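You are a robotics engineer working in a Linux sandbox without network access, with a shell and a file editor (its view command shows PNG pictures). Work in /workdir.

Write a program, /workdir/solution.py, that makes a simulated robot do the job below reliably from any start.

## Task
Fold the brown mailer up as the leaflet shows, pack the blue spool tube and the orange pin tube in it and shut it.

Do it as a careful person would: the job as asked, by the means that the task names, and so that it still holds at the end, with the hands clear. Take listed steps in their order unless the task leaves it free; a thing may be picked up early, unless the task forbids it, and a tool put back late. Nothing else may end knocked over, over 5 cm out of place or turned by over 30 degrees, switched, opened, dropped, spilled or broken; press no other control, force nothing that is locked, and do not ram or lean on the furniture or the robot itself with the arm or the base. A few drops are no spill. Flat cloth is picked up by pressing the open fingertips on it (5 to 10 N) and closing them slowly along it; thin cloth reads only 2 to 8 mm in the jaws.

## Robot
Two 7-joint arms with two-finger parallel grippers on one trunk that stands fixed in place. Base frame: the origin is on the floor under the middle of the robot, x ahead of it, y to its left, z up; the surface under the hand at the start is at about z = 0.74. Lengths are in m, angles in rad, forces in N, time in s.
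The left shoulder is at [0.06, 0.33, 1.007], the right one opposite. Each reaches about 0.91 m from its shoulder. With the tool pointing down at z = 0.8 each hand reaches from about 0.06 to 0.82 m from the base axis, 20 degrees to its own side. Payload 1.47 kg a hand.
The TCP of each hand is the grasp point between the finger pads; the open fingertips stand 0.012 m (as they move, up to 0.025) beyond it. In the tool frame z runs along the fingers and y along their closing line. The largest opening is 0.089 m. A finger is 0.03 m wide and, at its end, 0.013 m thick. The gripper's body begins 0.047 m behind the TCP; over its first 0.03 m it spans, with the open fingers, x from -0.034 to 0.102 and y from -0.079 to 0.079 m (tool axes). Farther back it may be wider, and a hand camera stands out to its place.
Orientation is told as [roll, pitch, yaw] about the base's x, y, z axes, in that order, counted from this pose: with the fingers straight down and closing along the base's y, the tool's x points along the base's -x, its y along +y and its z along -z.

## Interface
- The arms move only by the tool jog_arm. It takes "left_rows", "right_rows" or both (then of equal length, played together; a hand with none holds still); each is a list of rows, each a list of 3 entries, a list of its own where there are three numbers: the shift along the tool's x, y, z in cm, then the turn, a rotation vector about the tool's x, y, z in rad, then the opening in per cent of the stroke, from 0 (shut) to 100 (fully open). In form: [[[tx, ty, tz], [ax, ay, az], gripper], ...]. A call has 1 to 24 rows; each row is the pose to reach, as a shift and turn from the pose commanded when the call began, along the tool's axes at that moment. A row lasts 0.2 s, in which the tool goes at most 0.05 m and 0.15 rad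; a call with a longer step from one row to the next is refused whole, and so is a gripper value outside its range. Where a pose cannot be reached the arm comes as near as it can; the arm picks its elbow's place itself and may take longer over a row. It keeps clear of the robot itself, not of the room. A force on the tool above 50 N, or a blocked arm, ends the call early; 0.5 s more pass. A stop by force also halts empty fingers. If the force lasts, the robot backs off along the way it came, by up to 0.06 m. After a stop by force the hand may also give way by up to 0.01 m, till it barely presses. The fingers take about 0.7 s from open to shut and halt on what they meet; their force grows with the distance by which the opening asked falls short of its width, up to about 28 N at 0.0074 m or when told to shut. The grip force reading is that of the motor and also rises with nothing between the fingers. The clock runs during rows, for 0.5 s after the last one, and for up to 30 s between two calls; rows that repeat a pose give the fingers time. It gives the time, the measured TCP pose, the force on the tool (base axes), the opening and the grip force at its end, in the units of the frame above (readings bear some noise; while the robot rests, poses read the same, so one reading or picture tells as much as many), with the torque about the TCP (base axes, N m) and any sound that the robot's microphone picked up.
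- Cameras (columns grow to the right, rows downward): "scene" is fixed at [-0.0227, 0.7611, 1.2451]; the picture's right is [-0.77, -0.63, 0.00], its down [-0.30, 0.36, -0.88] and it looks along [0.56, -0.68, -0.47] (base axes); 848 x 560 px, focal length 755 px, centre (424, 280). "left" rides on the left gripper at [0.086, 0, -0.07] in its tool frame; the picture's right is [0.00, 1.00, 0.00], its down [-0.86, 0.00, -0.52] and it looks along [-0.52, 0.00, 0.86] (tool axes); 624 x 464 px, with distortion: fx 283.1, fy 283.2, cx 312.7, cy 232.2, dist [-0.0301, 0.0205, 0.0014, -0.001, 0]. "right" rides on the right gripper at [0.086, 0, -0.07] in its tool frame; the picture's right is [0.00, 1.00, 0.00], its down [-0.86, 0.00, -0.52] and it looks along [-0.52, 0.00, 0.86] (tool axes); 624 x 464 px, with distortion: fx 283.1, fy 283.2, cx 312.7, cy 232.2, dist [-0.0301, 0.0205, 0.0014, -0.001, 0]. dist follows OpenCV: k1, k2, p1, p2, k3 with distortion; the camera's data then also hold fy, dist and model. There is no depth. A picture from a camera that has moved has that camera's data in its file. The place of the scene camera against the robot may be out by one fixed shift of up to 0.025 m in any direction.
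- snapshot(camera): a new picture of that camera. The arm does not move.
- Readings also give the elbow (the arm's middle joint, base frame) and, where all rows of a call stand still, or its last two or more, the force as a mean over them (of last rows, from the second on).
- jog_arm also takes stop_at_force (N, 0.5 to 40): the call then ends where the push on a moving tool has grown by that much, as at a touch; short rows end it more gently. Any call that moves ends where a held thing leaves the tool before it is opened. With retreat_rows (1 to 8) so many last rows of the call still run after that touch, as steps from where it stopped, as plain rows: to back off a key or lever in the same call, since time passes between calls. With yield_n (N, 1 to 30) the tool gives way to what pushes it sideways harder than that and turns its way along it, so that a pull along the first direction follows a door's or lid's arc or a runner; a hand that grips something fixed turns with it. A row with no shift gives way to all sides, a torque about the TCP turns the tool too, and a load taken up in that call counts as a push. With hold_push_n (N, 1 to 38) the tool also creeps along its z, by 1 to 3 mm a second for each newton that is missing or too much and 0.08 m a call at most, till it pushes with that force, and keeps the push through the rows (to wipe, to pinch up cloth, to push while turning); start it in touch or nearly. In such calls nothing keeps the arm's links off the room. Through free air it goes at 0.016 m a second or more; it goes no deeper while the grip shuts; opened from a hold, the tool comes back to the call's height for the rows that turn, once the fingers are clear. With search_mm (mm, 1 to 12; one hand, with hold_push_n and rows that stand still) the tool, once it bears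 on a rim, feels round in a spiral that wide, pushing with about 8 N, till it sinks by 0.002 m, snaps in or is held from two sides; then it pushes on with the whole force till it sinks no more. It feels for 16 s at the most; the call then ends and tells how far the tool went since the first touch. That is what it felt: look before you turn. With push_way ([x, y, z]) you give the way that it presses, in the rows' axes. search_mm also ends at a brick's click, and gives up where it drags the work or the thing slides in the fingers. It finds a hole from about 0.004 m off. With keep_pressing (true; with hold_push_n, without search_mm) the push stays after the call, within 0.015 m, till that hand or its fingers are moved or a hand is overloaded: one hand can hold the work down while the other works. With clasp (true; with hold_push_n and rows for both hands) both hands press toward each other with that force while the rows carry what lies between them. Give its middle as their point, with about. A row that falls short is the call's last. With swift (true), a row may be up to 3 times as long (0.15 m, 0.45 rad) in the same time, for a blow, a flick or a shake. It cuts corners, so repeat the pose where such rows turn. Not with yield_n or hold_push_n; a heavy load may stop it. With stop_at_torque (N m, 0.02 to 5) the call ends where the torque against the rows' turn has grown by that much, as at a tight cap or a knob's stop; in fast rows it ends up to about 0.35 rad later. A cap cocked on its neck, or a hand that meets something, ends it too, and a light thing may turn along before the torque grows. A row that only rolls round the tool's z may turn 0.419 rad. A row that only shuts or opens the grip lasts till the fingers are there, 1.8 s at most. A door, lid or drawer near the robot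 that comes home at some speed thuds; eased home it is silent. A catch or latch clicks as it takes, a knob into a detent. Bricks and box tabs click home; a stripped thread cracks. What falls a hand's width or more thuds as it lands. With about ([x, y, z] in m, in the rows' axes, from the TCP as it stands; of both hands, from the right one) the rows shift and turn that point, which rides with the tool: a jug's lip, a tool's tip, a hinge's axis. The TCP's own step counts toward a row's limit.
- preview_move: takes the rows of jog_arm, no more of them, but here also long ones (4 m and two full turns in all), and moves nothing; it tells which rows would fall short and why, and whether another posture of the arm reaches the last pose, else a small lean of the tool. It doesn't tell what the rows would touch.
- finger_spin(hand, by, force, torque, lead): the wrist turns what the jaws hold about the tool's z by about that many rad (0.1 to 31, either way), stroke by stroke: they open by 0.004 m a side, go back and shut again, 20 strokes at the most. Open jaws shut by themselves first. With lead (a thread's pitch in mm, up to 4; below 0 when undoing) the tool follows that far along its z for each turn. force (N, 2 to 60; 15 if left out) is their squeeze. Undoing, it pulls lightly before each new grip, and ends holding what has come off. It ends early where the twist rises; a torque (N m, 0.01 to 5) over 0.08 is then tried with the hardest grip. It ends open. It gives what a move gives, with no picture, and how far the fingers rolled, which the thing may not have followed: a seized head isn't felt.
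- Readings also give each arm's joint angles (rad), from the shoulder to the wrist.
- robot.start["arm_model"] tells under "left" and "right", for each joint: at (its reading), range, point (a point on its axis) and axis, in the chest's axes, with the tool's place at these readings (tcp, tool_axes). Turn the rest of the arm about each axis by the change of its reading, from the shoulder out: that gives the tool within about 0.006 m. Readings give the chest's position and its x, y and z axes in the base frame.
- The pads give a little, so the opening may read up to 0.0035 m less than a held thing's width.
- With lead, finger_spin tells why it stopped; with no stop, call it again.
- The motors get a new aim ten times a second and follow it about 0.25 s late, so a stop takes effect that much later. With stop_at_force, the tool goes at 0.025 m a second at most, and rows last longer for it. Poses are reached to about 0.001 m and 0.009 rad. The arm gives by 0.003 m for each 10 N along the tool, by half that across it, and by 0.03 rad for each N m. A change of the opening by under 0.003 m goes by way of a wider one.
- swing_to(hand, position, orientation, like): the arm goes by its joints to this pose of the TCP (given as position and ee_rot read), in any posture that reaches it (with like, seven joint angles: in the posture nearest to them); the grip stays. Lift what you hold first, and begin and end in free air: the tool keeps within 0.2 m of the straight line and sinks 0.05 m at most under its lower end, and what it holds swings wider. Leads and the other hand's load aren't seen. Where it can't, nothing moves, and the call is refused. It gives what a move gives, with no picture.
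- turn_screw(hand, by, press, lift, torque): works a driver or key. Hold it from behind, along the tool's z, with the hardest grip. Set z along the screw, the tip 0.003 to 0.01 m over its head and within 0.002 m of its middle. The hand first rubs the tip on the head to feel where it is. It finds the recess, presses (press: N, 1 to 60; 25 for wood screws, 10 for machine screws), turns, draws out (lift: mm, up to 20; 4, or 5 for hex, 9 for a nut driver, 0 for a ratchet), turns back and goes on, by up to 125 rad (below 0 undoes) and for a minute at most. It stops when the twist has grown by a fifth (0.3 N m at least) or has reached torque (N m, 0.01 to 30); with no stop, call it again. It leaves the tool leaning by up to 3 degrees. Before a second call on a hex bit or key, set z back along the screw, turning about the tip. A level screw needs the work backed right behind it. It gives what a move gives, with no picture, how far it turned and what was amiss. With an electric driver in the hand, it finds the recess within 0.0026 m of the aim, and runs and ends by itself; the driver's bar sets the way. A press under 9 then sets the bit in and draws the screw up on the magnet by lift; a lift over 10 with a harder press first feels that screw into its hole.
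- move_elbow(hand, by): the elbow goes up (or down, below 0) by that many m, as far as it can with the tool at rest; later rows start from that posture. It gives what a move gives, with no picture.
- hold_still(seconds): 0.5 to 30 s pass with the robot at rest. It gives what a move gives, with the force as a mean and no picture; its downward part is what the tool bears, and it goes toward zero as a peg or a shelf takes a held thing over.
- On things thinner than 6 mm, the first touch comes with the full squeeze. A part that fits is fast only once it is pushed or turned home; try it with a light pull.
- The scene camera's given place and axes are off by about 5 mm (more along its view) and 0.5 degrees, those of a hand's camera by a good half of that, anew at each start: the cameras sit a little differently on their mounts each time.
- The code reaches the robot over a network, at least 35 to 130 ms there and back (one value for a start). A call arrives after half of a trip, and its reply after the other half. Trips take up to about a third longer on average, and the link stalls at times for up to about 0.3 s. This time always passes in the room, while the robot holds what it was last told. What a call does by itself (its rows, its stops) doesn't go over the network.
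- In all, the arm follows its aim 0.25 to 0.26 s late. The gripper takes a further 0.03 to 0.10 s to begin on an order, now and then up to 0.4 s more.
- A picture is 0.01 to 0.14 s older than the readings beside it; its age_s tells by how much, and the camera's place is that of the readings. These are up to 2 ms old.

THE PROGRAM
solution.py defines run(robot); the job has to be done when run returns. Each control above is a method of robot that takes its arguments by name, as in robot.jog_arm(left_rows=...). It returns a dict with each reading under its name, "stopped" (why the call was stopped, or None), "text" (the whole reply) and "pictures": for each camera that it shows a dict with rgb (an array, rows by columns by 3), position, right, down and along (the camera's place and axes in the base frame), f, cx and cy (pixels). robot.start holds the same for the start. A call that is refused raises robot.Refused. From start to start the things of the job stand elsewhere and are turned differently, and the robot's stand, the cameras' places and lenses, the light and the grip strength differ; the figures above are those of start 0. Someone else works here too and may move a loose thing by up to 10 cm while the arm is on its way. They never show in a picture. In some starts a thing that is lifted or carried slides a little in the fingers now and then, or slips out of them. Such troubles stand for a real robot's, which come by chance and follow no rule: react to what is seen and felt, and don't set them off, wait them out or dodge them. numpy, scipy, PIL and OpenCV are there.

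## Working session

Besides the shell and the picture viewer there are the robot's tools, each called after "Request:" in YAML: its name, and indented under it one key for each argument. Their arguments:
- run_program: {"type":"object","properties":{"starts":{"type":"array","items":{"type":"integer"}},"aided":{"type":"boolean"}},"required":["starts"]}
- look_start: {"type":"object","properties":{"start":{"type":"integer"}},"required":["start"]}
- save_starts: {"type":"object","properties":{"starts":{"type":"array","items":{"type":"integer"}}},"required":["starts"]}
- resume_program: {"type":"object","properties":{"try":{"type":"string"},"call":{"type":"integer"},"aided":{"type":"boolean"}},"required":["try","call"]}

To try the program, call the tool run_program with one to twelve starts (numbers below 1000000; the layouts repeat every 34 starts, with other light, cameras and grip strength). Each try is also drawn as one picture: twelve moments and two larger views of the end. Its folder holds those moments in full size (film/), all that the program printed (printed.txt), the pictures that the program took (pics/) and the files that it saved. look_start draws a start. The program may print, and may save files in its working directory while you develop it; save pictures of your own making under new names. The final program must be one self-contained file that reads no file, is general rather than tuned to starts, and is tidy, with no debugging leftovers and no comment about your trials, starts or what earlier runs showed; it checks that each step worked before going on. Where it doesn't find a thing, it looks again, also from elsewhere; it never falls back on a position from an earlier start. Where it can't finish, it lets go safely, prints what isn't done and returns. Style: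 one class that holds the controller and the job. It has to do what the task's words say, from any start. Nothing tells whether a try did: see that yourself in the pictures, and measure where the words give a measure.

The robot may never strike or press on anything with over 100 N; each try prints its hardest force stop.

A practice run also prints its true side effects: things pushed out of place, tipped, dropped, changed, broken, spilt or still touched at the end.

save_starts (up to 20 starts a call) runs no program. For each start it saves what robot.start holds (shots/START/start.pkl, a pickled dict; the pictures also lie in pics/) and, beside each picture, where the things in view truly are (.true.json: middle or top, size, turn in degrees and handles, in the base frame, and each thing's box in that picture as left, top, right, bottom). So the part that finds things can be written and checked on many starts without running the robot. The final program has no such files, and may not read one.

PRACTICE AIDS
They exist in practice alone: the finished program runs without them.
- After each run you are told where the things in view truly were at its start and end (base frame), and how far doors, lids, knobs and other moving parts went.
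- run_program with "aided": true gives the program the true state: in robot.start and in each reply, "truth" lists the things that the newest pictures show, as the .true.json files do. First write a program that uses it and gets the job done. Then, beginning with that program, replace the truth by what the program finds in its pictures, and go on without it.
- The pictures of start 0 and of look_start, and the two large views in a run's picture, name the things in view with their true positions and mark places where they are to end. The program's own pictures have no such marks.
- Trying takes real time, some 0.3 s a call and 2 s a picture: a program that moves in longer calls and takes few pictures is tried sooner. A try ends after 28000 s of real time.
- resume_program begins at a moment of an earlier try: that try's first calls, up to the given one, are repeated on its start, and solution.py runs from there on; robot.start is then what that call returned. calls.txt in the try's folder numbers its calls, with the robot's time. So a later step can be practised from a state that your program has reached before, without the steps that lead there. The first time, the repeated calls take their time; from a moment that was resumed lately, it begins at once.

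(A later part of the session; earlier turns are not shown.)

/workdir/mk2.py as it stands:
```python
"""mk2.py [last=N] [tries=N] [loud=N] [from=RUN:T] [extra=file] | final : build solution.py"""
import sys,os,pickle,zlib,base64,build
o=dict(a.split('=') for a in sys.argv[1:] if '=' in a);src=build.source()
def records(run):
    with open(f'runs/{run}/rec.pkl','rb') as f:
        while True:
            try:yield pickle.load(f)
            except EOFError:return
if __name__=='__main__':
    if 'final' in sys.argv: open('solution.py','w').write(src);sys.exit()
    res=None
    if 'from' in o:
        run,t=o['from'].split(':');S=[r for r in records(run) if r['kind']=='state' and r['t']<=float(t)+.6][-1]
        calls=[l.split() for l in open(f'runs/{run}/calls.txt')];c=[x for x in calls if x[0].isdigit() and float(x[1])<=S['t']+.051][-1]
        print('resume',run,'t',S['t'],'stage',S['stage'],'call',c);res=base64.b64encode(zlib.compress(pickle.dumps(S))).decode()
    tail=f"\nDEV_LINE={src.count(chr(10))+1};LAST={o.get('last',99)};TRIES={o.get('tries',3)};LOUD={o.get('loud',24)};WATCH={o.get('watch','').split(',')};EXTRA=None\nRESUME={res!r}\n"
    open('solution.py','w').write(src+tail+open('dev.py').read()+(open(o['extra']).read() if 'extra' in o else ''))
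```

```bash
cd /workdir; cat src/e_lay.py 2>/dev/null || ls src
```

```text
    # Finding the things and laying them out

    def survey(self):
        """Find the blank, calibrate the cameras on it from two sides, and map the table."""
        slack = np.r_[30, 30, 15, np.full(16, 0.3)]
        for ahead in (470, 560, 420):
            self.mounts, self.mounts_known = 0 * self.mounts, np.diag(MOUNT_SLACK.ravel() ** -2)
            self.bring({"left": pose((-200, ahead, 300), (0, 10), -90), "right": pose((200, ahead, 300), (0, 10), 270)})
            overview = [self.view(camera) for camera in CAMERAS]
            state = self.search(overview, np.r_[0, 580, 0, 0 * self.state[3:]], (420, 240, 180), (30, 30, 15))
            first = self.fit(overview, state, slack, True)
            x, y = np.clip(first.state[:2], (-120, 480), (120, 600))
            self.bring({"left": pose((x - 150, y, 220), spin=90), "right": pose((x + 150, y, 220), spin=90)})
            views = [self.view(camera) for camera in CAMERAS]
            second = self.fit(views, first.state, slack, True)
            if min(first.share, second.share) > 0.75:
                break
        else:
            raise Unfinished("no flat blank is to be seen")
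        self.state = second.state
        for view in overview:
            self.aim(view)
        self.map_table(overview + views, views[:2])

    def map_table(self, views, facing_robot):
        """Find the table's edge and ends, what of it is clear, and the place for folding."""
        xs, ys = GRID[0, :, 0], GRID[:, 0, 1]
        near = cells_showing(facing_robot, *TABLE_TINT)[:, abs(xs) < 450]
        self.edge = np.median(ys[near.argmax(0)[near.any(0)]]) - CELL / 2
        table = cells_showing(views, *TABLE_TINT)
        self.sides = xs[table[(ys > self.edge) & (ys < self.edge + 250)].mean(0) > 0.3][[0, -1]]
        self.clear = table | cells_showing(views, 0, 0) & grown(mailer_footprint(self.state), 10, 10)
        for tube in (BLUE, ORANGE):
            self.tubes[tube.name] = place = self.find_tube(tube, views)
            self.clear |= grown(footprint(tube_points(tube, place)), 25, 25)
        self.clear = cv2.morphologyEx(self.clear, cv2.MORPH_CLOSE, np.ones((7, 7), np.uint8))
        self.clear[ys < self.edge] = 0
        blocked = (ys > self.edge + 280) & (self.clear[:, abs(xs + 40) < 75].mean(1) < 0.8)
        self.home = vec(-40, max(self.edge + 40, min(self.edge + 78, ys[blocked].min() - 275, 412)), 0)
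        self.stand = vec(-40, max(445, self.home[1]), 0)
        self.foot = self.find_foot()

    def find_foot(self):
        """The ends of the longest straight stretch at which the clear table ends behind the blank."""
        xs, ys = GRID[0, :, 0], GRID[:, 0, 1]
        beyond = ys > self.edge + 250
        points = np.c_[xs, ys[beyond][self.clear[beyond].argmin(0)] - CELL / 2]
        points = points[abs(xs - self.flap_corners(self.state).mean(0)[0]) < 300]
        runs = [points[abs((points - a) @ turn_z(bearing(b - a))[:2, 1]) < CELL] for a, b in zip(points, points[30:])]
        run = max(runs, key=len)
        return np.c_[run[[0, -1], 0], np.polyval(np.polyfit(*run.T, 1), run[[0, -1], 0])]

    @staticmethod
    def flap_corners(place):
        return (corners((-62, 62), (258,), (0,)) @ turn_z(place[2]).T)[:, :2] + place[:2]

    def against_foot(self, points):
        """Points in the room, as how far they lie along the foot from its left end and how far behind it."""
        return (points - self.foot[0]) @ turn_z(bearing(self.foot[1] - self.foot[0]))[:2, :2]

    def askew(self):
        return bearing(self.foot[1] - self.foot[0]) - self.state[2]

    def sunk(self):
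        """How far the blank's flap runs in under what stands behind it."""
        along, depth = self.against_foot(self.flap_corners(self.state)).T
        return depth[(0 < along) & (along < self.against_foot(self.foot[1])[0])].max(initial=-100)

    def wedged(self):
        return self.sunk() > 10

    def next_stroke(self, place):
        """Where one stroke takes the blank: first toward the table's edge, then round its middle."""
        def middle(p):
            return p[:2] + 55 * vec(-sin(p[2]), cos(p[2]))

        shift, swivel = middle(self.home) - middle(place), np.clip(-place[2], -45, 45)
        if shift[1] < -25 and (abs(swivel) > 8 or abs(shift[0]) > 40):
            shift[0] = swivel = 0
        goal = np.r_[middle(place) + shift / max(1, np.linalg.norm(shift) / 130), place[2] + swivel]
        return np.r_[2 * goal[:2] - middle(goal), goal[2]]

    def needed_room(self):
        """The cells that the blank sweeps on its way home, and that the hands need round it there."""
        cells = footprint(corners((-330, 330), (self.home[1] - self.stand[1] - 110, 135), (0,)) + self.stand)
        place = self.state[:3]
        for _ in range(7):
            goal = self.next_stroke(place)
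            for between in np.linspace(place, goal, 8):
                cells |= mailer_footprint(np.r_[between, self.state[3:]])
            place = goal
        return cells

    def in_the_way(self, tube):
        place = self.tubes[tube.name]
        return (grown(footprint(tube_points(tube, place)), 20, 20) & self.needed_room()).any()

    def parking_place(self, tube):
        """The nearest place where a tube, pointing ahead, is out of the way and easy to reach."""
        bad = grown(self.needed_room(), 50, tube.length / 2 + 35) | grown(1 - self.clear, 60, tube.length / 2 + 25)
        if tube.hand == "right":
            bad |= GRID[..., 0] > self.sides[1] - 105
        distance = np.linalg.norm(GRID[..., :2] - shoulder(tube.hand), axis=2)
        cost = np.linalg.norm(GRID[..., :2] - self.tubes[tube.name][:2], axis=2)
        cost += 2 * np.maximum(0, self.edge + 130 - GRID[..., 1])
        cost[(bad > 0) | (distance > 670) | (distance < 340) | (GRID[..., 0] * shoulder(tube.hand)[0] < 0)] = np.inf
        if np.isinf(cost.min()):
            raise Unfinished(f"there is no room to put the {tube.name} aside")
        return GRID[np.unravel_index(cost.argmin(), cost.shape)]

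    def park(self, tube):
        """Move a tube that lies in the way, or too far off for an upright hand."""
        def done():
            return not self.in_the_way(tube) and np.linalg.norm(self.tubes[tube.name][:2] - shoulder(tube.hand)) < 690

        def step():
            goal = self.parking_place(tube)
            held = self.pick(tube, by_ends=False)
            pitch = np.degrees(np.arcsin(tcp(held)[1][2, 0]))
            down = pose((goal[0], goal[1], held[2] + 1), (0, -pitch), 90, held[6])
            self.swing(tube.hand, raised(down, 55))
            self.set_down(tube, [raised(down, 15)], down, 50)
            self.jog({tube.hand: [raised(self.aimed[tube.hand], 110)]})

        def check():
            self.tubes[tube.name] = self.find_tube(tube, [self.view(tube.hand)])

        self.achieve(f"the {tube.name} is in the way", done, step, check, 7)

    def pry(self):
        """Draw a wedged blank out by both its wings.

        The fingers slide in as wedges between the wings and the board that has caught the flap. Then the
        hands rock upright, so that their sides hold the board back while the fingers draw on.
        """
        self.side = "left"
        sunk = min(self.sunk(), 47)
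        entry = np.interp(sunk, (25, 40), (125, 146))
        way = [touching((-out, 258 - sunk - before, 0), UP, lean, spin) for out, before, lean, spin in (
            (entry, 17, (9, -28), 109), (entry, 3, (9, -28), 109), (120, -3, (9, -28), 109), (105, 4, (3, -18), 115),
            (89, 12, (-4, -10), 125), (89, 48, (-6, 1), 102), (89, 70, (-6, 0), 102))]
        above = moved(way[0], 0, -30, 110)
        self.bring({"left": self.in_room(above), "right": self.in_room(mirrored(above))})
        self.track([self.view(camera) for camera in CAMERAS])
        for height, speed in ((12, 40), (-3, 6)):
            self.move(raised(way[0], height), mirrored(raised(way[0], height)), speed=speed, hold=1)
        for start, end, steps, push in zip(way, way[1:], (3, 7, 8, 8, 25, 3), (8, 11, 13, 13, 23, 15)):
            self.draw_out(start, end, steps, push)
        self.jog({hand: [self.measured(hand), moved(self.measured(hand), 0, -15, 25)] for hand in HANDS}, speed=10)
        self.back_off(*HANDS)

    def draw_out(self, start, end, steps, push):
        """Take both hands, mirrored and pushing down, from start to end in so many steps, or in more under strain."""
        slack, share = vec(12, 10, 40, 2, 5, 0, 0), 0
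        for _ in range(16 * steps):
            strain = max(np.linalg.norm(self.reading[hand + "_wrist_torque"][:2]) for hand in HANDS) / 2.3
            share += np.clip(2.5 * (1 - strain), -0.5, 1) / steps
            goal, ways = start + min(1, share) * (end - start), {}
            for hand, p in zip(HANDS, map(self.in_room, (goal, mirrored(goal)))):
                error = p - self.measured(hand)
                error[2] = 0.55 * (min(self.force(hand)[2], push + 8) - push)
                ways[hand] = [p + np.clip(self.aimed[hand] + 0.7 * error - p, -slack, slack)]
            self.jog(ways, speed=8, turn_rate=3, hold=2)
            if share > 0.999:
                return
        raise Setback("the blank does not come out")

    def drag(self):
        """Slide the flat blank one stroke toward home, under a finger of each hand."""
        start = self.state[:3].copy()
        goal = self.next_stroke(start)
        goal += np.clip(0.2 * (goal - start), (-12, -12, -5), (12, 12, 5))
        spots = [(x * k, y) for x, y in ((120, 0), (180, 0), (50, 0), (55, -80), (108, -76), (55, 80), (108, 78),
                                         (45, 160), (100, 165)) for k in (-1, 1)]

        def ends(spot):
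            return np.array([place[:2] + turn_z(place[2])[:2, :2] @ spot for place in (start, goal)])

        def merit(pair):
            left, right = map(ends, pair)
            far = max(np.linalg.norm(way - shoulder(hand), axis=1).max() for hand, way in zip(HANDS, (left, right)))
            near = min(left[:, 1].min(), right[:, 1].min())
            return (min((right - left)[:, 0].min(), 235) - 4 * max(0, max(self.edge + 30, 380) - near)
                    - max(0, far - 660) - 0.1 * abs(ends(np.mean(pair, 0) - (0, 20)) - (start[:2], goal[:2])).max()
                    - 0.05 * np.linalg.norm(np.subtract(*pair)))

        ways = {}
        for hand, spot in zip(HANDS, max(((a, b) for a in spots for b in spots), key=merit)):
            lean = reaching_lean(hand, ends(spot)[0])
            way = [carried(pose((*spot, 3)), place[:2], place[2]) for place in np.linspace(start, goal, 5)]
            ways[hand] = [touching(p[:3], UP, lean, 90 + p[5] - (start[2] + goal[2]) / 2) for p in way]
        self.bring({hand: raised(way[0], 110) for hand, way in ways.items()})
        self.jog({hand: [raised(way[0], 12)] for hand, way in ways.items()}, hold=1)
        self.jog({hand: [raised(way[0], -6)] for hand, way in ways.items()}, speed=6, hold=1)
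        self.jog({hand: [raised(p, -6) for p in way[1:]] for hand, way in ways.items()}, speed=12, turn_rate=3.5, hold=1)
        self.jog({hand: [raised(way[-1], 15), raised(way[-1], 140)] for hand, way in ways.items()})
        self.state[:3] = start + 0.82 * (goal - start)

    def bring(self, poses):
        """Take both hands to room poses side by side, first the one that moves away from the other."""
        order = HANDS if poses["left"][0] < self.aimed["left"][0] else HANDS[::-1]
        for hand in order:
            self.swing(hand, poses[hand])

    def at_home(self, leeway=1):
        return (abs(self.state[:3] - self.home) < leeway * vec(10, 5, 2)).all()

    def lay_out(self):
        """Put the tubes aside and the blank square to the table's edge, with its front wall over it."""
        def step():
            for tube in (BLUE, ORANGE):
                self.park(tube)
            if self.wedged():
                self.survey()
                self.pry()
                self.survey()
            else:
                self.drag()

        def check():
            views = [self.view(camera) for camera in CAMERAS]
            try:
                self.track(views, calibrate=True)
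            except Setback:
                self.survey()

        for tube in (BLUE, ORANGE):
            self.park(tube)
        self.achieve("the blank does not slide into place", self.at_home, step, check, 12)
        self.look(*HANDS, calibrate=True)

    # Handling the tubes

    def find_tube(self, tube, views, perched=False):
        """The place of a tube, from these views or else from further ones."""
        sign = np.sign(shoulder(tube.hand)[0])
        for x, y in ((300, 480), (150, 620), (350, 620), (50, 480), (None, None)):
            place = self.tube_in(views, tube, perched)
            if place is not None:
                return place
            if x:
                self.jog({tube.hand: [raised(self.aimed[tube.hand], max(0, 260 - self.aimed[tube.hand][2]))]})
                self.swing(tube.hand, pose((sign * x, y, 290), (0, 0), 90 + 180 * sign))
                views = [self.view(camera) for camera in CAMERAS]
        raise Unfinished(f"the {tube.name} is not to be seen")

    def grip(self, tube, by_ends, gap, back=0):
        """The room pose that takes a tube by its sides or its ends, drawn back by so much along the fingers."""
        place, easy = self.tubes[tube.name], 53 if tube.hand == "left" else 127
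        lean = reaching_lean(tube.hand, place)
        spin = easy + wrap(place[2] + 90 * by_ends - easy, 180)
        axes = tool_axes(lean, spin)
        height = max(10, 6 + FINGER * abs(axes[2, 0]) + (gap / 2 + 7) * abs(axes[2, 1]))
        return pose(np.r_[place[:2], 13] + axes[:, 2] * ((height - 13) / axes[2, 2] - back), lean, spin, gap)

    def elbow_room(self, tube, by_ends):
        """How far the mailer stays from the hand that would take a tube."""
        edges = on_panels(panel_frames(self.state), MODEL.edge_panel, MODEL.edge)
        return min(clearance(self.grip(tube, by_ends, OPEN, back), edges[edges[:, 2] > 10]) for back in (0, 50, 100))

    def pick(self, tube, by_ends):
        """Take a tube from the table by its sides or its ends, and lift it. Gives the pose of the grip."""
        hand, width, wide = (tube.hand, tube.length, OPEN) if by_ends else (tube.hand, TUBE_WIDTH, 55)

        def above(distance):
            return self.grip(tube, by_ends, wide, distance)

        for distance in (120, 55, 55, 55):
            before = self.tubes[tube.name]
            if distance > 100 or np.linalg.norm((above(distance) - self.aimed[hand])[:6]) > 90:
                self.swing(hand, above(120))
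            self.jog({hand: [above(distance)]}, hold=1)
            self.tubes[tube.name] = self.find_tube(tube, [self.view(hand)])
            if self.fold("back") > 60 and self.elbow_room(tube, by_ends) < 5:
                raise Setback("the box is in the way")
            if distance < 100 and np.linalg.norm(self.tubes[tube.name][:2] - before[:2]) < 6:
                break
        self.jog({hand: [above(26)]}, hold=1)
        self.jog({hand: [above(0)]}, stop_at_force=8)
        self.jog({hand: [self.grip(tube, by_ends, width - 8)]}, speed=4, hold=4)
        if abs(self.gap(hand) - width) > 4:
            raise Setback("the grip missed")
        held = self.aimed[hand]
        self.jog({hand: [raised(held, 65)]}, speed=20)
        return held

    def carry(self, tube, way, speed):
        """Take a held tube along a way of room poses."""
        self.jog({tube.hand: way}, speed=speed, hold=1)
        if self.gap(tube.hand) < way[-1][6] + 3:
            raise Setback("the tube slipped out")

    def set_down(self, tube, way, down, gap):
        """Lower a held tube along a way of room poses until it is down, and open to gap."""
        hand = tube.hand
        self.carry(tube, way, 20)
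        if self.touch(hand, down, 10) > 15:
            raise Setback("something is under the tube")
        self.jog({hand: [opened(self.aimed[hand], gap)]}, hold=3)

    def in_box(self, tube):
        """Points on a tube's edges, in the mailer's frame."""
        return (tube_points(tube, self.tubes[tube.name]) - np.r_[self.state[:2], 0]) @ turn_z(self.state[2])

    def inside(self, tube):
        return (abs(self.in_box(tube).mean(0)[:2]) < (95, 58)).all()

    def berth(self, tube):
        """The y at which a tube is to lie across the box: the blue one behind, the orange one before it."""
        return 11 if tube is BLUE else np.clip(self.in_box(BLUE)[:, 1].min() - 22, -27, -22)

    def stowed(self, tube):
        """Whether a tube leaves room for the lid, its wings and its flap, and for the tube that is to follow."""
        points = self.in_box(tube)
        front = -13 if tube is BLUE and not self.inside(ORANGE) else -43
        return ((-73, front, -20) < points).all() and (points < (73, 58, 58)).all()

    def lay_in(self, tube):
        """Carry a tube from the table into the box."""
        gap, y = self.pick(tube, by_ends=tube is ORANGE)[6], self.berth(tube)
        self.track([self.view(self.helper), self.view("scene")])
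        if tube is BLUE:
            lean, spin, wide = (0, -24), 0, 33
            way = [(-245, 15, 80), (-165, -8, 100), (0, -17, 100), (0, -7, 70), (0, 6, 40), (0, y, 27)]
        else:
            lean, spin, wide = (0, -4), -90, OPEN
            way = [(-245, 5, 80), (-185, -22, 95), (0, y - 4, 95), (0, y - 3, 70), (0, y, 28), (0, y, 14)]
        way = [self.in_room(pose(point, lean, spin, gap)) for point in way]
        self.swing(tube.hand, way[0])
        self.carry(tube, way[1:3], 40)
        self.set_down(tube, way[3:5], way[5], wide)
        self.jog({tube.hand: [opened(p, wide) for p in way[3:1:-1]]}, speed=20)
        self.move(pose((-190, -40, 150), (0, 0), spin, wide))

    def make_room(self, tube):
        """Slide the box away from a tube that lies too close to it to be taken."""
        x = self.tubes[tube.name][0]
        self.side = "left" if x < self.stand[0] else "right"
        self.hold_front()
        try:
            self.slide_to(vec(x + 250 * np.sign(self.stand[0] - x), self.stand[1], 0))
        finally:
            self.release_front()

    def work_in_box(self, x, *points):
        """Steady the box and bring the hand of the side on which x lies. Gives points as that hand has them."""
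        self.side = "left" if x < 0 else "right"
        self.steady_box(pose((92, -36, 63), (28, -8), 0))
        self.reach(pose((-190, -30, 150), (-8, 0), -75))
        return [p * (1 if x < 0 else -1, 1, 1) for p in points]

    def leave_box(self):
        self.move(raised(self.pose_of(self.worker), 80), speed=20)
        self.move(pose((-190, -30, 150), (-8, 0), -75), [raised(self.pose_of(self.helper), 40), pose((200, -40, 150))])

    def topple(self, tube):
        """Sweep a finger over the walls, to tip in a tube that stands upright or leans on one of them."""
        points = self.in_box(tube)
        high, foot = points[points[:, 2] > 60], points[points[:, 2].argsort()[:4]].mean(0)
        outmost = high[abs(high[:, 0]).argmax(), 0]
        high, = self.work_in_box(outmost if abs(outmost) > 80 else foot[0], high)
        first = high[high[:, 0] < high[:, 0].min() + 30].mean(0)
        y = np.clip(first[1], -36, 25)
        start = pose((high[:, 0].min() - 28, y, 66), (-10, -np.clip(0.55 * (y + 26), 0, 30)), -75)
        self.move([raised(start, 75), start], hold=1)
        self.move(moved(start, np.clip(first[0] + 20, -52, 20) - start[0]), speed=8, hold=1)
        self.leave_box()

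    def settle(self, tube):
        """Slide a tube that lies amiss in the box toward its berth, under a finger near one of its ends."""
        def finger(x, y, z):
            lean = np.interp(x, (-68, -48), (16, -6)), -np.clip(0.55 * (y + 26), 0, 30)
            return touching((x, y, z), UP, lean, -75)

        axis = self.in_box(tube).reshape(5, 4, 3).mean(1)
        spots = axis[1::2][axis[1::2, 0].argsort()]
        goals = corners((-tube.length / 4, tube.length / 4), (self.berth(tube),), (16,))
        index = (np.linalg.norm((goals - spots)[:, :2], axis=1) - 2 * spots[:, 2]).argmax()
        if abs(spots[1, 1] - spots[0, 1]) > spots[1, 0] - spots[0, 0]:
            index = abs(goals - spots)[:, 1].argmin()
            goals[index, 0] = axis[2, 0] - 50 * np.sign(axis[2, 0])
        spot, goal = self.work_in_box(spots[index, 0] + goals[index, 0], spots[index], goals[index])
        x, y = np.clip(spot[:2], (-66, -29), (15, 28))
        self.move([finger(-55, y, 130), finger(x, y, 105), finger(x, y, 78)], hold=1)
        self.touch(self.worker, self.in_room(finger(x, y, 22)), 5)
        self.bear_down(self.helper, 18)
        self.bear_down(self.worker, 8)
        end = np.clip((x, y) + 1.15 * (goal - spot)[:2], (-66, -31), (15, 28))
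        self.move(self.pose_of(self.worker) + finger(*end, 0) - finger(x, y, 0), speed=4, hold=2)
        self.leave_box()

    def pack(self, *tubes):
        """Get tubes into the box from wherever they lie."""
        def step():
            tube = max((tube for tube in tubes if not self.stowed(tube)),
                       key=lambda tube: (self.inside(tube), tube is ORANGE))
            self.side = tube.hand
            if self.inside(tube):
                (self.topple if self.in_box(tube)[:, 2].max() > 74 else self.settle)(tube)
            elif self.elbow_room(tube, by_ends=tube is ORANGE) < 15:
                self.make_room(tube)
            else:
                self.lay_in(tube)

        def check():
            views = self.look(*HANDS)
            above = pose((-88, -25, 154), (-25, 0), 0, OPEN)
            self.move(above, mirrored(above), hold=1)
            views += [self.view(hand) for hand in HANDS]
            self.move(self.outlook, mirrored(self.outlook))
            for tube in tubes:
                self.tubes[tube.name] = self.find_tube(tube, views, perched=True)

        self.achieve(f"the {tubes[-1].name} does not lie in the box", lambda: all(map(self.stowed, tubes)), step, check, 12)
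```

```bash
cd /workdir; cat src/c2_ctl.py; cat x8.py; cat dd.py; cat pl2.sh
```

```text
class MailerJob:
    """The controller and the job.

    Steps are written for the mailer's left side, with the left hand working and the right hand
    helping. With side set to "right" they are mirrored and the hands change roles.
    """

    def __init__(self, robot):
        self.robot = robot
        self.reading = robot.start
        self.aimed = {}
        for hand, sign in zip(HANDS, (1, -1)):
            way = bearing(to_room(self.reading[hand + "_position"])[:2] - shoulder(hand))
            self.aimed[hand] = pose(UP, spin=way + sign * np.degrees(self.reading[hand + "_joint angles"][6]))
            self.aimed[hand] = self.measured(hand)
        self.tint = {}
        self.mounts = np.zeros(MOUNT_SLACK.shape)
        self.mounts_known = np.diag(MOUNT_SLACK.ravel() ** -2)
        self.state = np.zeros(len(MODEL.names) + 2)
        self.side = "left"
        self.holder = None
        self.outlook = pose((-165, 0, 140), (-20, 0), 0)
        self.tubes = {}
        self.edge = self.sides = self.clear = self.foot = self.home = self.stand = None

    # Moving

    @property
    def worker(self):
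        return self.side

    @property
    def helper(self):
        return "right" if self.side == "left" else "left"

    def panel(self, name):
        return MODEL.names.index(name if name in MODEL.names else f"{self.side} {name}")

    def fold(self, name):
        return self.state[self.panel(name) + 2]

    def in_room(self, p):
        return carried(p if self.side == "left" else mirrored(p), self.state[:2], self.state[2])

    def in_mailer(self, p):
        p = carried(moved(p, -self.state[0], -self.state[1]), (0, 0), -self.state[2])
        return p if self.side == "left" else mirrored(p)

    def gap(self, hand):
        return min(OPEN, 1000 * self.reading[hand + "_finger_gap"])

    def force(self, hand):
        return TO_ROOM @ self.reading[hand + "_wrist_force"]

    def measured(self, hand):
        axes = TO_ROOM @ Rotation.from_euler("xyz", self.reading[hand + "_ee_rot"]).as_matrix() @ TOOL_DOWN
        tip = to_room(self.reading[hand + "_position"]) + axes[:, 2] * tip_length(self.gap(hand))
        return pose_from_axes(tip, axes, self.gap(hand), self.aimed[hand][5])

    def resume(self):
        """After a stop the hands are aimed at where they stand."""
        for hand in HANDS:
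            self.aimed[hand] = opened(self.measured(hand), self.aimed[hand][6])

    def jog(self, ways, speed=40, turn_rate=7.5, hold=0, **options):
        """Take hands together through their lists of room poses, by speed mm and turn_rate degrees a row.

        Card that slides off between open fingers stops the robot as a lost load does; then the move
        goes on. A grip that matters is checked by its width afterwards.
        """
        rows = {hand: [self.aimed[hand]] for hand in ways}
        for index in range(max(map(len, ways.values()))):
            legs = {hand: (rows[hand][-1], way[min(index, len(way) - 1)]) for hand, way in ways.items()}
            count = 1 + int(max(max(np.linalg.norm(tcp(b)[0] - tcp(a)[0]) / speed, np.linalg.norm((b - a)[:3]) / speed,
                                    np.linalg.norm((b - a)[3:6]) / turn_rate, abs(b[6] - a[6]) / 25)
                                for a, b in legs.values()))
            for hand, (a, b) in legs.items():
                rows[hand] += list(np.linspace(a, b, count + 1)[1:])
        rows = {hand: way[1:] + way[-1:] * hold for hand, way in rows.items()}
        for first in range(0, max(map(len, rows.values())), 24):
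            orders = {}
            for hand, way in rows.items():
                place, axes = tcp(self.aimed[hand])
                orders[hand + "_rows"] = [[(axes.T @ (tcp(p)[0] - place) / 10).tolist(),
                                           Rotation.from_matrix(axes.T @ tcp(p)[1]).as_rotvec().tolist(),
                                           float(np.clip(100 * p[6] / OPEN, 0, 100))] for p in way[first:first + 24]]
            self.reading = self.robot.jog_arm(**orders, **options)
            self.aimed.update({hand: way[first:first + 24][-1] for hand, way in rows.items()})
            slip = re.search(r"row (\d+).*left the tool", self.reading["stopped"] or "")
            if slip:
                rest = {hand: rows.get(hand, [])[first + int(slip[1]):] or [self.aimed[hand]] for hand in HANDS}
                self.resume()
                return self.jog(rest, speed, turn_rate, **options)
            if self.reading["stopped"] or "out of reach" in self.reading["text"]:
                self.resume()
                raise Setback(self.reading["stopped"] or "out of reach")

    def swing(self, hand, p):
        """Take a hand through free air to a room pose, with its elbow upright."""
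        p = opened(p, self.aimed[hand][6])
        if abs(p - self.aimed[hand]).max() < 1.5:
            return
        place, axes = tcp(p)
        try:
            self.reading = self.robot.swing_to(
                hand=hand, position=(TO_ROOM.T @ place / 1000 + TABLE).tolist(), like=posture(hand, p)[0].tolist(),
                orientation=Rotation.from_matrix(TO_ROOM.T @ axes @ TOOL_DOWN).as_euler("xyz").tolist())
        except self.robot.Refused:
            self.jog({hand: [p]})
            return
        self.aimed[hand] = p
        if self.reading["stopped"]:
            self.resume()
            raise Setback(self.reading["stopped"])

    def move(self, work=None, assist=None, **options):
        """Jog the working and the helping hand through a pose, or a list of poses, in the mailer's frame."""
        self.jog({hand: [self.in_room(p) for p in np.atleast_2d(way)]
                  for hand, way in ((self.worker, work), (self.helper, assist)) if way is not None}, **options)

    def reach(self, work=None, assist=None):
        """Swing the hands to poses in the mailer's frame."""
        for hand, p in ((self.worker, work), (self.helper, assist)):
            if p is not None:
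                self.swing(hand, self.in_room(p))

    def pose_of(self, hand):
        return self.in_mailer(self.aimed[hand])

    def wait(self, seconds):
        self.reading = self.robot.hold_still(seconds=seconds)

    def bear_down(self, hand, push):
        """Press down with a hand that is about in touch, and ease off what it pushes sideways."""
        for _ in range(4):
            excess = self.force(hand) - push * UP
            if np.linalg.norm(excess) < 2.5:
                return
            self.jog({hand: [moved(self.aimed[hand], *0.55 * excess)]}, speed=6, hold=3)
        if self.force(hand)[2] < 0.6 * push:
            raise Setback("the hand does not bear on the card")

    def touch(self, hand, p, force):
        """Lower a hand toward a room pose until it meets something. Gives how far it stays above the pose."""
        try:
            self.jog({hand: [p]}, stop_at_force=force)
        except Setback:
            return self.aimed[hand][2] - p[2]
        return 0

    def back_off(self, *hands):
        """Draw hands back along their fingers and then up, clear of everything."""
        for hand in hands:
            for _ in range(3):
                p = self.aimed[hand]
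                loose = opened(p, min(OPEN, self.gap(hand) + 10)) if self.gap(hand) > 2 else p
                back = moved(loose, *(-np.clip(130 - p[2], 30, 70) * tcp(p)[1][:, 2]))
                try:
                    self.jog({hand: [loose, loose, back]}, speed=12)
                    self.jog({hand: [raised(back, max(0, 150 - back[2]))]})
                    break
                except Setback:
                    continue

    def achieve(self, what, done, step, check, tries=3):
        """Do a step and check on it until it is done. What says why the job ends without it, if it does."""
        for _ in range(tries):
            if done():
                return
            try:
                if self.holder == self.helper and not self.pinching():
                    self.release_front()
                    self.hold_front()
                step()
            except Setback:
                self.back_off(*(hand for hand in HANDS if hand != self.holder))
            check()
        if what and not done():
            raise Unfinished(what)

    def crease(self, name, step, rest, enough, *hands):
        """Do a step until a panel, which it should leave at rest degrees, stays at enough or more."""
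        guesses = [{name: angle} for angle in (rest, *range(0, 125, 20))]
        self.achieve(f"the {name} panel does not stay folded", lambda: self.fold(name) >= enough, step,
                     lambda: self.look(*(hands or (self.worker,)), guesses=guesses))

def _leaf(s, tag=""):
    L = s.robot.T.get("leaflet"); t = s.true_state()
    txt = ""
    if L and s.robot.t - s.robot.seen["leaflet"] < .1:
        c = to_room(L["centre"]); a = L["yaw"] + 90
        foot = c[:2] + turn_z(a)[:2, :2] @ (0, -96.5); D = lambda p: (turn_z(-a)[:2, :2] @ (t[:2] + turn_z(t[2])[:2, :2] @ p - foot))[1]
        txt = "L" + f0(np.r_[c[:2], a]) + " fl %.0f %.0f" % (D((-55, 262)), D((55, 262)))
    def hand(h):
        m = s.measured(h); k = 1 if h == "right" else -1
        return f"{h[0]}F{f0(s.force(h) @ turn_z(t[2]) * (k, 1, 1))} T{np.linalg.norm(s.reading[h + '_wrist_torque'][:2]):.1f} {f0(((m[:3] - np.r_[t[:2], 0]) @ turn_z(t[2]) * (k, 1, 1))[:2])} z{m[2] - touching((0, 0, 0), UP, m[3:5], m[5])[2]:.1f} a{m[4]:.0f}"
    log(f"t{s.robot.t:.0f} {tag} B{f0(t[:3])}", txt, *map(hand, HANDS), *(f"{SHORT[n]}={a:.0f}" for n, a in zip(MODEL.names[1:], t[3:]) if abs(a) > 3.5))
def _jog(s, *a, **k):
    MailerJob.jog(s, *a, **k); f = sys._getframe(1)
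    if f.f_code.co_name == "draw_out":
        s.n = getattr(s, "n", 0) + 1; i = f.f_locals["share"]; big = f.f_locals["steps"] == 25
        if s.n % (4 if s.n < 60 else 16) == 0:
            for c in ("scene", "left"): s.robot.snapshot(camera=c)
            _leaf(s, "%d:%.2f" % (f.f_locals["steps"], i))
Dev.jog = _jog
def EXTRA(s):
    s.move(*(opened(s.pose_of(h), 0) for h in (s.worker, s.helper)))
    s.survey(); _leaf(s, "start")
    for tube in (BLUE, ORANGE): s.park(tube)
    s.survey()
    for _ in range(2):
        log("PRY sunk %.0f askew %.1f" % (s.sunk(), s.askew()))
        try: s.pry()
        except Setback as e: log("  SETBACK", str(e)[:60]); s.back_off(*HANDS)
        s.survey(); _leaf(s, "after sunk %.0f" % s.sunk())
        if s.sunk() < 0: log("FREE"); break
import sys,numpy as np,pickle,build,types
from mk2 import records
S=types.ModuleType('S'); exec(build.source(),S.__dict__)
run,t0,t1=sys.argv[1],float(sys.argv[2]),float(sys.argv[3])
f=lambda v,n=0:'('+' '.join(f'{x:.{n}f}' for x in v)+')'
from scipy.spatial.transform import Rotation as R
for r in records(run):
    if r['kind']!='call' or not t0<=r['r']['t']<=t1: continue
    q=r['r']; st=r['state']; out=[]
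    for h,k in (('left',-1),('right',1)):
        axes=S.TO_ROOM@R.from_euler('xyz',q[h+'_ee_rot']).as_matrix()@S.TOOL_DOWN
        tip=S.to_room(q[h+'_position'])+axes[:,2]*S.tip_length(1000*q[h+'_finger_gap'])
        p=S.pose_from_axes(tip,axes,0,90); m=S.carried(S.moved(p,-st[0],-st[1]),(0,0),-st[2]); 
        if k>0: m=S.mirrored(m)
        z=m[2]-S.touching((0,0,0),S.UP,m[3:5],m[5])[2]
        F=S.TO_ROOM@q[h+'_wrist_force']@S.turn_z(st[2])*(k,1,1); T=S.TO_ROOM@q[h+'_wrist_torque']@S.turn_z(st[2])*(1,k,k)
        out.append(f"{h[0]} {f([-m[0],m[1]])} z{z:.1f} {f(m[3:6])} F{f(F)} T{f(T,1)}")
    print(f"{q['t']:.1f}",*out,(q['stopped'] or '')[:40])
grep -v "tube\|edge\|^> \|survey\|  track" runs/$1/log.txt | sed -f f.sed | sed 's/  */ /g' | cut -c1-190 | head -${2:-60}
```

```bash
cd /workdir; ls runs | tail -12; python3 dd.py 072_start22 95 118 2>&1 | head -60
```

```text
070_start211
070_start212
070_start213
070_start214
070_start215
070_start216
071_start0
071_start14
071_start22
072_start0
072_start14
072_start22
95.8 l (130 213) z0.3 (9 -28 109) F(6 -0 9) T(0.0 -0.2 -0.1) r (129 214) z0.3 (9 -28 109) F(5 0 9) T(-0.0 -0.2 -0.0) 
97.1 l (124 215) z0.8 (9 -29 110) F(4 1 10) T(0.2 -0.0 -0.1) r (123 215) z0.8 (9 -28 110) F(2 3 8) T(0.2 -0.1 -0.1) 
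98.3 l (121 215) z0.6 (9 -28 109) F(4 -2 10) T(0.2 -0.1 -0.1) r (121 215) z0.6 (9 -28 109) F(3 5 8) T(0.2 -0.1 -0.1) 
99.5 l (119 215) z0.8 (8 -28 110) F(1 -1 10) T(-0.2 0.1 0.0) r (119 214) z0.6 (8 -27 110) F(2 0 8) T(-0.0 0.0 -0.1) 
100.7 l (118 214) z0.5 (8 -26 111) F(4 3 12) T(0.1 -0.1 0.0) r (118 215) z0.3 (8 -26 111) F(4 3 13) T(0.2 -0.2 0.1) 
102.1 l (116 213) z0.4 (7 -25 111) F(4 0 13) T(0.1 -0.1 -0.0) r (116 214) z0.5 (7 -24 112) F(8 3 18) T(0.1 -0.4 0.1) 
103.2 l (115 212) z0.5 (6 -24 112) F(6 2 13) T(0.1 -0.2 -0.0) r (114 211) z0.3 (6 -24 112) F(5 4 10) T(0.2 -0.2 0.1) 
104.4 l (112 210) z0.4 (6 -22 113) F(6 5 9) T(0.2 -0.2 0.1) r (112 210) z0.3 (6 -22 113) F(7 2 12) T(0.1 -0.2 0.0) 
105.6 l (111 209) z0.3 (5 -21 114) F(8 -1 17) T(-0.0 -0.2 0.1) r (110 209) z0.3 (5 -21 114) F(7 2 11) T(0.3 -0.2 0.0) 
107.0 l (108 209) z0.2 (4 -20 114) F(9 2 10) T(0.2 -0.3 0.1) r (108 209) z0.6 (4 -20 115) F(8 -1 17) T(0.2 -0.2 -0.1) 
108.2 l (106 208) z0.5 (3 -19 115) F(8 -1 11) T(0.4 -0.2 -0.1) r (105 207) z0.4 (3 -18 115) F(7 -1 10) T(-0.2 0.1 0.0) 
109.4 l (104 207) z0.3 (3 -17 116) F(7 2 9) T(0.4 -0.2 0.0) r (102 206) z0.5 (2 -18 117) F(4 1 10) T(0.1 -0.1 0.0) 
110.6 l (99 208) z0.3 (1 -16 118) F(4 5 13) T(0.1 -0.1 0.1) r (99 205) z0.4 (1 -16 118) F(3 0 13) T(0.1 -0.1 -0.0) 
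111.7 l (99 208) z2.1 (1 -16 118) F(1 -1 4) T(-0.0 0.0 0.1) r (96 205) z4.4 (1 -16 118) F(-1 0 6) T(-0.2 -0.1 -0.0) stopped in row 2 (right hand): the force
113.9 l (97 187) z66.8 (1 -16 118) F(1 -0 -0) T(0.0 0.0 -0.0) r (99 205) z4.3 (1 -16 118) F(-0 1 3) T(-0.1 -0.0 0.0) 
115.0 l (96 188) z146.0 (1 -16 118) F(-0 0 -0) T(-0.0 -0.0 0.0) r (99 205) z4.3 (1 -16 118) F(-1 -0 4) T(-0.1 -0.0 0.1) 
117.2 l (96 189) z145.7 (1 -16 118) F(0 -0 1) T(-0.0 0.0 -0.0) r (98 186) z67.9 (1 -16 118) F(1 -1 -1) T(-0.0 0.0 -0.0) 
```

View /workdir/start0/pics/000_scene.png

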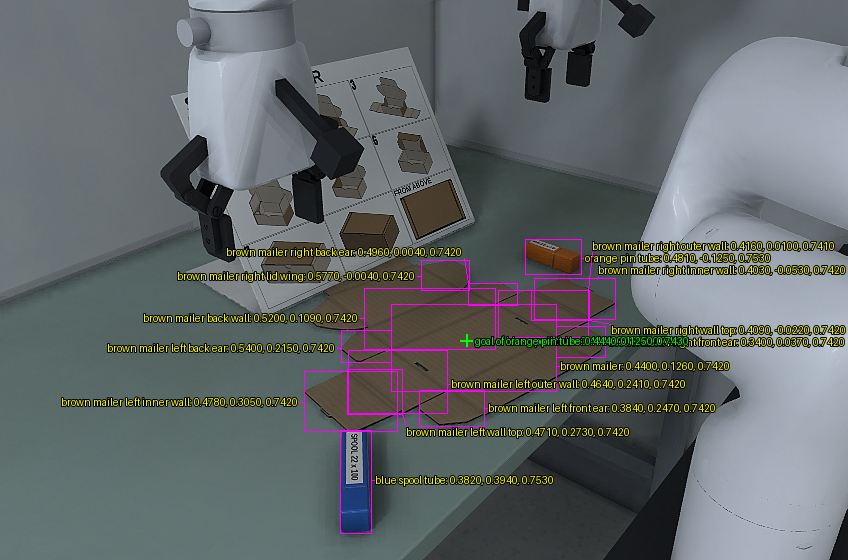

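```bash
cd /workdir; sh pl2.sh 072_start22 50; ls runs/072_start22 runs/072_start22/pics | head -60
```

```text
t17 start B(-183 483 -30) lF(-1 0 -1) T0.0 (74 -46) z219.8 a0 rF(1 -1 -0) T0.0 (186 104) z219.5 a-0
PRY sunk 46 askew 2.0
t91 7:0.14 B(-118 491 -13) L(-46 789 -13) fl 52 52 lF(2 -4 8) T0.2 (147 200) z0.3 a-29 rF(2 -6 12) T0.2 (143 201) z0.4 a-25
t96 7:0.71 B(-117 496 -13) L(-46 794 -13) fl 52 52 lF(6 -0 9) T0.2 (131 200) z0.3 a-30 rF(5 0 9) T0.2 (129 201) z0.3 a-25
t101 8:0.25 B(-119 492 -13) L(-46 794 -13) fl 48 48 lF(4 3 12) T0.1 (117 206) z0.5 a-27 rF(4 3 13) T0.2 (118 206) z0.3 a-24
t106 8:0.75 B(-122 484 -13) L(-47 790 -13) fl 43 43 lF(8 -1 17) T0.2 (109 209) z0.3 a-22 rF(7 2 11) T0.3 (112 209) z0.3 a-19
t111 8:0.25 B(-124 478 -14) L(-44 789 -14) fl 37 37 lF(4 5 13) T0.2 (101 212) z0.3 a-16 rF(3 0 13) T0.1 (97 213) z0.4 a-16 tuck=5
 112 draw_out:1027 lF(-1 -1 4) g0.0 rF(-1 0 6) g0.0 row 2 (right hand): 50 N 
 SETBACK row 2 (right hand): the force on the tool passed 
t139 after sunk 49 B(-116 493 -13) lF(0 0 0) T0.0 (143 -36) z220.0 a-0 rF(0 -0 0) T0.0 (150 31) z220.0 a-0
PRY sunk 49 askew -0.3
t153 7:0.14 B(-113 501 -13) L(-42 799 -13) fl 52 52 lF(1 -6 10) T0.2 (148 200) z0.6 a-29 rF(1 -5 10) T0.2 (142 201) z0.4 a-25
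t158 7:0.71 B(-113 505 -13) L(-42 803 -13) fl 52 52 lF(5 0 9) T0.2 (131 201) z0.4 a-30 rF(7 -1 13) T0.2 (129 202) z0.4 a-25
t163 8:0.25 B(-114 500 -13) L(-42 802 -13) fl 48 48 lF(4 2 10) T0.2 (119 206) z2.0 a-27 rF(5 1 15) T0.2 (115 207) z0.2 a-24
t168 8:0.75 B(-118 494 -13) L(-43 800 -13) fl 43 43 lF(7 2 11) T0.2 (110 209) z0.4 a-21 rF(6 3 11) T0.3 (110 209) z0.3 a-20
 173 draw_out:1027 lF(-1 0 2) g0.0 rF(0 0 2) g0.0 row 3 (left hand): 50 N 
 SETBACK row 3 (left hand): the force on the tool passed i
t201 after sunk 47 B(-121 504 -14) lF(0 -1 0) T0.0 (145 -36) z219.7 a0 rF(0 -0 -1) T0.0 (146 36) z219.5 a0
== end t=201 real=344
runs/072_start22:
calls.txt
film
film.png
log.txt
pics
printed.txt
rec.pkl
solution.py

runs/072_start22/pics:
000_left.json
000_left.png
000_right.json
000_right.png
000_scene.json
000_scene.png
005_left.json
005_left.png
006_right.json
006_right.png
007_scene.json
007_scene.png
011_left.json
011_left.png
012_right.json
012_right.png
013_scene.json
013_scene.png
017_left.json
017_left.png
019_left.json
019_left.png
031_left.json
031_left.png
035_right.json
035_right.png
037_right.json
037_right.png
049_right.json
049_right.png
053_left.json
053_left.png
054_right.json
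054_right.png
055_scene.json
055_scene.png
059_left.json
059_left.png
060_right.json
060_right.png
061_scene.json
061_scene.png
064_left.json
064_left.png
066_right.json
066_right.png
067_scene.json
067_scene.png
075_scene.json
```

```bash
cd /workdir; python3 dd.py 072_start14 96 118 2>&1 | cut -c1-150 | head -24; echo; sh pl2.sh 071_start14 16; echo;  sh pl2.sh 071_start22 16
```

```text
96.0 l (94 227) z0.2 (-2 -13 123) F(7 3 12) T(-0.0 -0.1 0.1) r (94 227) z-0.0 (-2 -13 123) F(8 2 13) T(-0.1 -0.2 0.1) 
97.3 l (93 226) z0.1 (-3 -11 124) F(8 2 13) T(-0.0 -0.2 0.1) r (92 226) z0.3 (-3 -11 124) F(6 5 11) T(0.1 -0.1 0.1) 
98.5 l (91 225) z0.0 (-3 -10 125) F(9 3 13) T(-0.0 -0.2 0.0) r (91 225) z-0.0 (-4 -10 126) F(8 4 12) T(-0.0 -0.1 0.0) 
99.6 l (91 225) z-0.1 (-4 -10 125) F(11 2 17) T(-0.1 -0.2 0.1) r (91 225) z-0.0 (-4 -10 125) F(10 3 16) T(-0.1 -0.1 0.1) 
100.8 l (90 225) z-0.1 (-4 -10 124) F(12 6 17) T(-0.1 -0.2 0.0) r (90 225) z-0.0 (-4 -10 124) F(9 7 17) T(-0.0 -0.2 -0.0) 
102.1 l (89 224) z-0.0 (-4 -9 123) F(11 8 18) T(0.0 -0.2 0.1) r (90 225) z-0.1 (-4 -9 123) F(11 8 20) T(0.1 -0.2 -0.0) 
103.3 l (89 224) z-0.0 (-5 -9 122) F(11 7 22) T(0.1 -0.1 -0.0) r (90 225) z-0.2 (-4 -9 122) F(12 9 21) T(0.3 -0.2 -0.3) 
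104.4 l (88 223) z-0.1 (-4 -9 122) F(11 9 21) T(0.5 -0.0 -0.2) r (90 224) z-0.2 (-5 -9 122) F(11 11 19) T(0.7 -0.1 -0.5) 
105.6 l (88 222) z0.0 (-5 -8 121) F(10 8 21) T(0.7 -0.1 -0.5) r (89 224) z-0.1 (-5 -9 122) F(12 7 22) T(1.0 0.1 -0.6) 
106.9 l (88 222) z0.0 (-5 -8 121) F(9 8 22) T(1.2 0.2 -0.8) r (89 222) z0.9 (-5 -8 121) F(12 5 23) T(1.3 0.2 -0.9) 
108.0 l (87 221) z0.3 (-5 -8 120) F(9 7 22) T(1.5 0.3 -1.1) r (88 222) z1.0 (-5 -8 120) F(10 7 22) T(1.6 0.3 -1.1) 
109.2 l (86 217) z1.8 (-5 -6 119) F(8 -0 26) T(1.3 0.1 -0.8) r (88 222) z1.3 (-5 -7 120) F(9 7 21) T(1.9 0.4 -1.4) 
110.3 l (86 216) z1.7 (-5 -6 118) F(6 0 24) T(1.1 0.2 -0.8) r (88 221) z1.3 (-5 -7 120) F(10 6 22) T(2.0 0.5 -1.5) 
111.6 l (86 214) z1.8 (-5 -5 118) F(3 4 22) T(1.0 0.1 -0.6) r (88 221) z1.4 (-5 -7 120) F(8 7 23) T(2.1 0.4 -1.5) 
112.8 l (86 214) z1.6 (-5 -6 117) F(0 4 24) T(1.0 0.1 -0.5) r (88 221) z1.4 (-5 -7 120) F(7 8 23) T(2.1 0.5 -1.5) 
114.0 l (87 212) z1.8 (-5 -5 117) F(-1 4 23) T(0.8 0.1 -0.4) r (88 220) z1.4 (-5 -7 119) F(6 7 20) T(2.0 0.6 -1.5) 
115.1 l (87 212) z1.8 (-5 -5 117) F(-1 5 22) T(0.7 0.1 -0.4) r (88 220) z1.3 (-5 -7 119) F(6 7 22) T(2.1 0.6 -1.6) 
116.5 l (87 211) z1.7 (-5 -5 116) F(-4 6 22) T(0.5 0.1 -0.3) r (88 220) z1.3 (-5 -7 119) F(5 6 24) T(2.1 0.6 -1.5) 
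117.6 l (87 211) z1.6 (-5 -5 116) F(-5 5 22) T(0.5 0.1 -0.2) r (88 219) z1.7 (-5 -7 119) F(4 7 24) T(2.0 0.7 -1.5) 

t15 start B(27 492 2) lF(-0 -1 0) T0.1 (149 3) z219.7 a0 rF(-0 1 -0) T0.0 (152 -8) z220.3 a-0
PRY sunk 22 askew 0.9
t73 i16 B(31 499 3) L(71 834 4) fl 28 26 lF(3 -7 12) T0.3 (158 225) z0.1 a-20 rF(3 -5 11) T0.3 (158 225) z0.2 a-20
t78 i32 B(53 505 3) L(91 840 4) fl 28 26 lF(7 0 12) T0.2 (152 221) z0.3 a-20 rF(6 0 11) T0.2 (107 220) z0.2 a-20
t84 i48 B(46 505 3) L(86 840 3) fl 26 26 lF(5 1 9) T0.2 (121 218) z0.1 a-18 rF(6 1 9) T0.1 (91 219) z0.2 a-18
t88 i64 B(39 504 3) L(81 838 3) fl 27 27 lF(6 2 10) T0.2 (108 217) z0.2 a-14 rF(5 1 9) T0.1 (93 217) z0.3 a-14
t93 i80 B(31 502 2) L(75 835 3) fl 29 27 lF(5 3 10) T0.1 (99 214) z0.0 a-11 rF(6 1 10) T0.2 (92 217) z0.3 a-10
t98 i96 B(31 499 3) L(72 832 3) fl 28 28 lF(3 4 9) T0.4 (92 215) z0.2 a-9 rF(5 5 9) T0.4 (93 217) z0.1 a-9
t103 i112 B(31 496 3) L(72 829 3) fl 28 28 lF(5 2 13) T1.8 (93 214) z-0.1 a-7 rF(3 5 13) T1.7 (94 214) z0.1 a-7
t108 i120 B(31 491 3) L(73 825 3) fl 27 27 lF(10 3 19) T3.2 (95 214) z0.1 a-6 rF(10 3 18) T3.3 (97 213) z0.7 a-5
t112 i115 B(32 494 3) L(72 829 3) fl 26 26 lF(20 -3 28) T3.0 (96 214) z0.1 a-6 rF(20 -5 25) T2.8 (96 213) z-0.1 a-5
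 118 draw_out:1034 lF(0 -3 4) g0.2 rF(1 -1 3) g0.0 row 3 (right hand): the arm was blocked (hand on something outside)
 SETBACK row 3 (right hand): the arm was blocked (hand on 
t146 after sunk 20 B(35 493 4) lF(-0 0 -0) T0.0 (148 8) z219.6 a-0 rF(0 0 0) T0.0 (150 -13) z219.9 a0
PRY sunk 20 askew 0.0
t156 i4 B(35 493 4) L(73 828 3) fl 25 27 lF(2 -5 9) T0.2 (156 215) z0.4 a-20 rF(1 -5 8) T0.2 (163 213) z0.2 a-20

t17 start B(-183 483 -30) lF(0 -1 -0) T0.0 (74 -46) z219.9 a-0 rF(-0 -0 0) T0.0 (186 104) z219.5 a0
PRY sunk 47 askew -0.0
t98 i16 B(-125 493 -13) L(-47 789 -13) fl 53 53 lF(3 -6 11) T0.2 (160 198) z0.4 a-19 rF(2 -7 12) T0.3 (156 198) z0.3 a-20
t103 i32 B(-127 493 -13) L(-48 790 -13) fl 51 51 lF(8 0 11) T0.2 (135 200) z0.3 a-19 rF(8 1 10) T0.2 (135 199) z0.3 a-20
t108 i48 B(-129 485 -13) L(-48 788 -13) fl 45 45 lF(8 -2 13) T0.2 (119 206) z0.5 a-16 rF(9 4 10) T0.3 (121 205) z0.3 a-18
t113 i64 B(-131 480 -14) L(-48 786 -14) fl 42 42 lF(4 -1 10) T0.2 (117 207) z0.4 a-13 rF(5 1 10) T0.1 (113 209) z0.2 a-14
t118 i80 B(-130 475 -13) L(-49 786 -13) fl 37 37 lF(5 2 8) T0.2 (110 210) z0.1 a-9 rF(6 -4 15) T0.3 (109 210) z0.2 a-11
t123 i96 B(-134 473 -14) L(-49 785 -13) fl 36 34 lF(6 -3 20) T0.5 (109 210) z0.3 a-8 rF(2 3 3) T1.2 (107 211) z0.2 a-9
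 127 draw_out:1034 lF(-0 0 1) g0.1 rF(5 -5 15) g0.0 row 2 (left hand): 50 N 
 SETBACK row 2 (left hand): the force on the tool passed i
t154 after sunk 46 B(-132 491 -14) lF(0 0 -0) T0.0 (133 -39) z219.5 a0 rF(0 -0 -1) T0.0 (159 34) z219.7 a0
PRY sunk 46 askew 0.1
t165 i8 B(-128 492 -13) lF(0 -6 11) T0.3 (161 196) z0.3 a-19 rF(-0 -6 10) T0.3 (157 191) z0.2 a-20
t171 i24 B(-127 503 -13) L(-49 799 -13) fl 53 53 lF(5 -1 10) T0.2 (146 198) z0.2 a-19 rF(4 0 10) T0.2 (149 196) z0.1 a-20
t176 i40 B(-132 494 -13) L(-50 794 -14) fl 47 48 lF(8 1 9) T0.3 (121 205) z0.4 a-18 rF(8 1 10) T0.2 (129 202) z0.2 a-19
t181 i56 B(-136 489 -14) L(-49 792 -14) fl 43 43 lF(8 -3 18) T0.3 (114 208) z0.3 a-14 rF(6 1 7) T0.3 (120 206) z0.3 a-16
```

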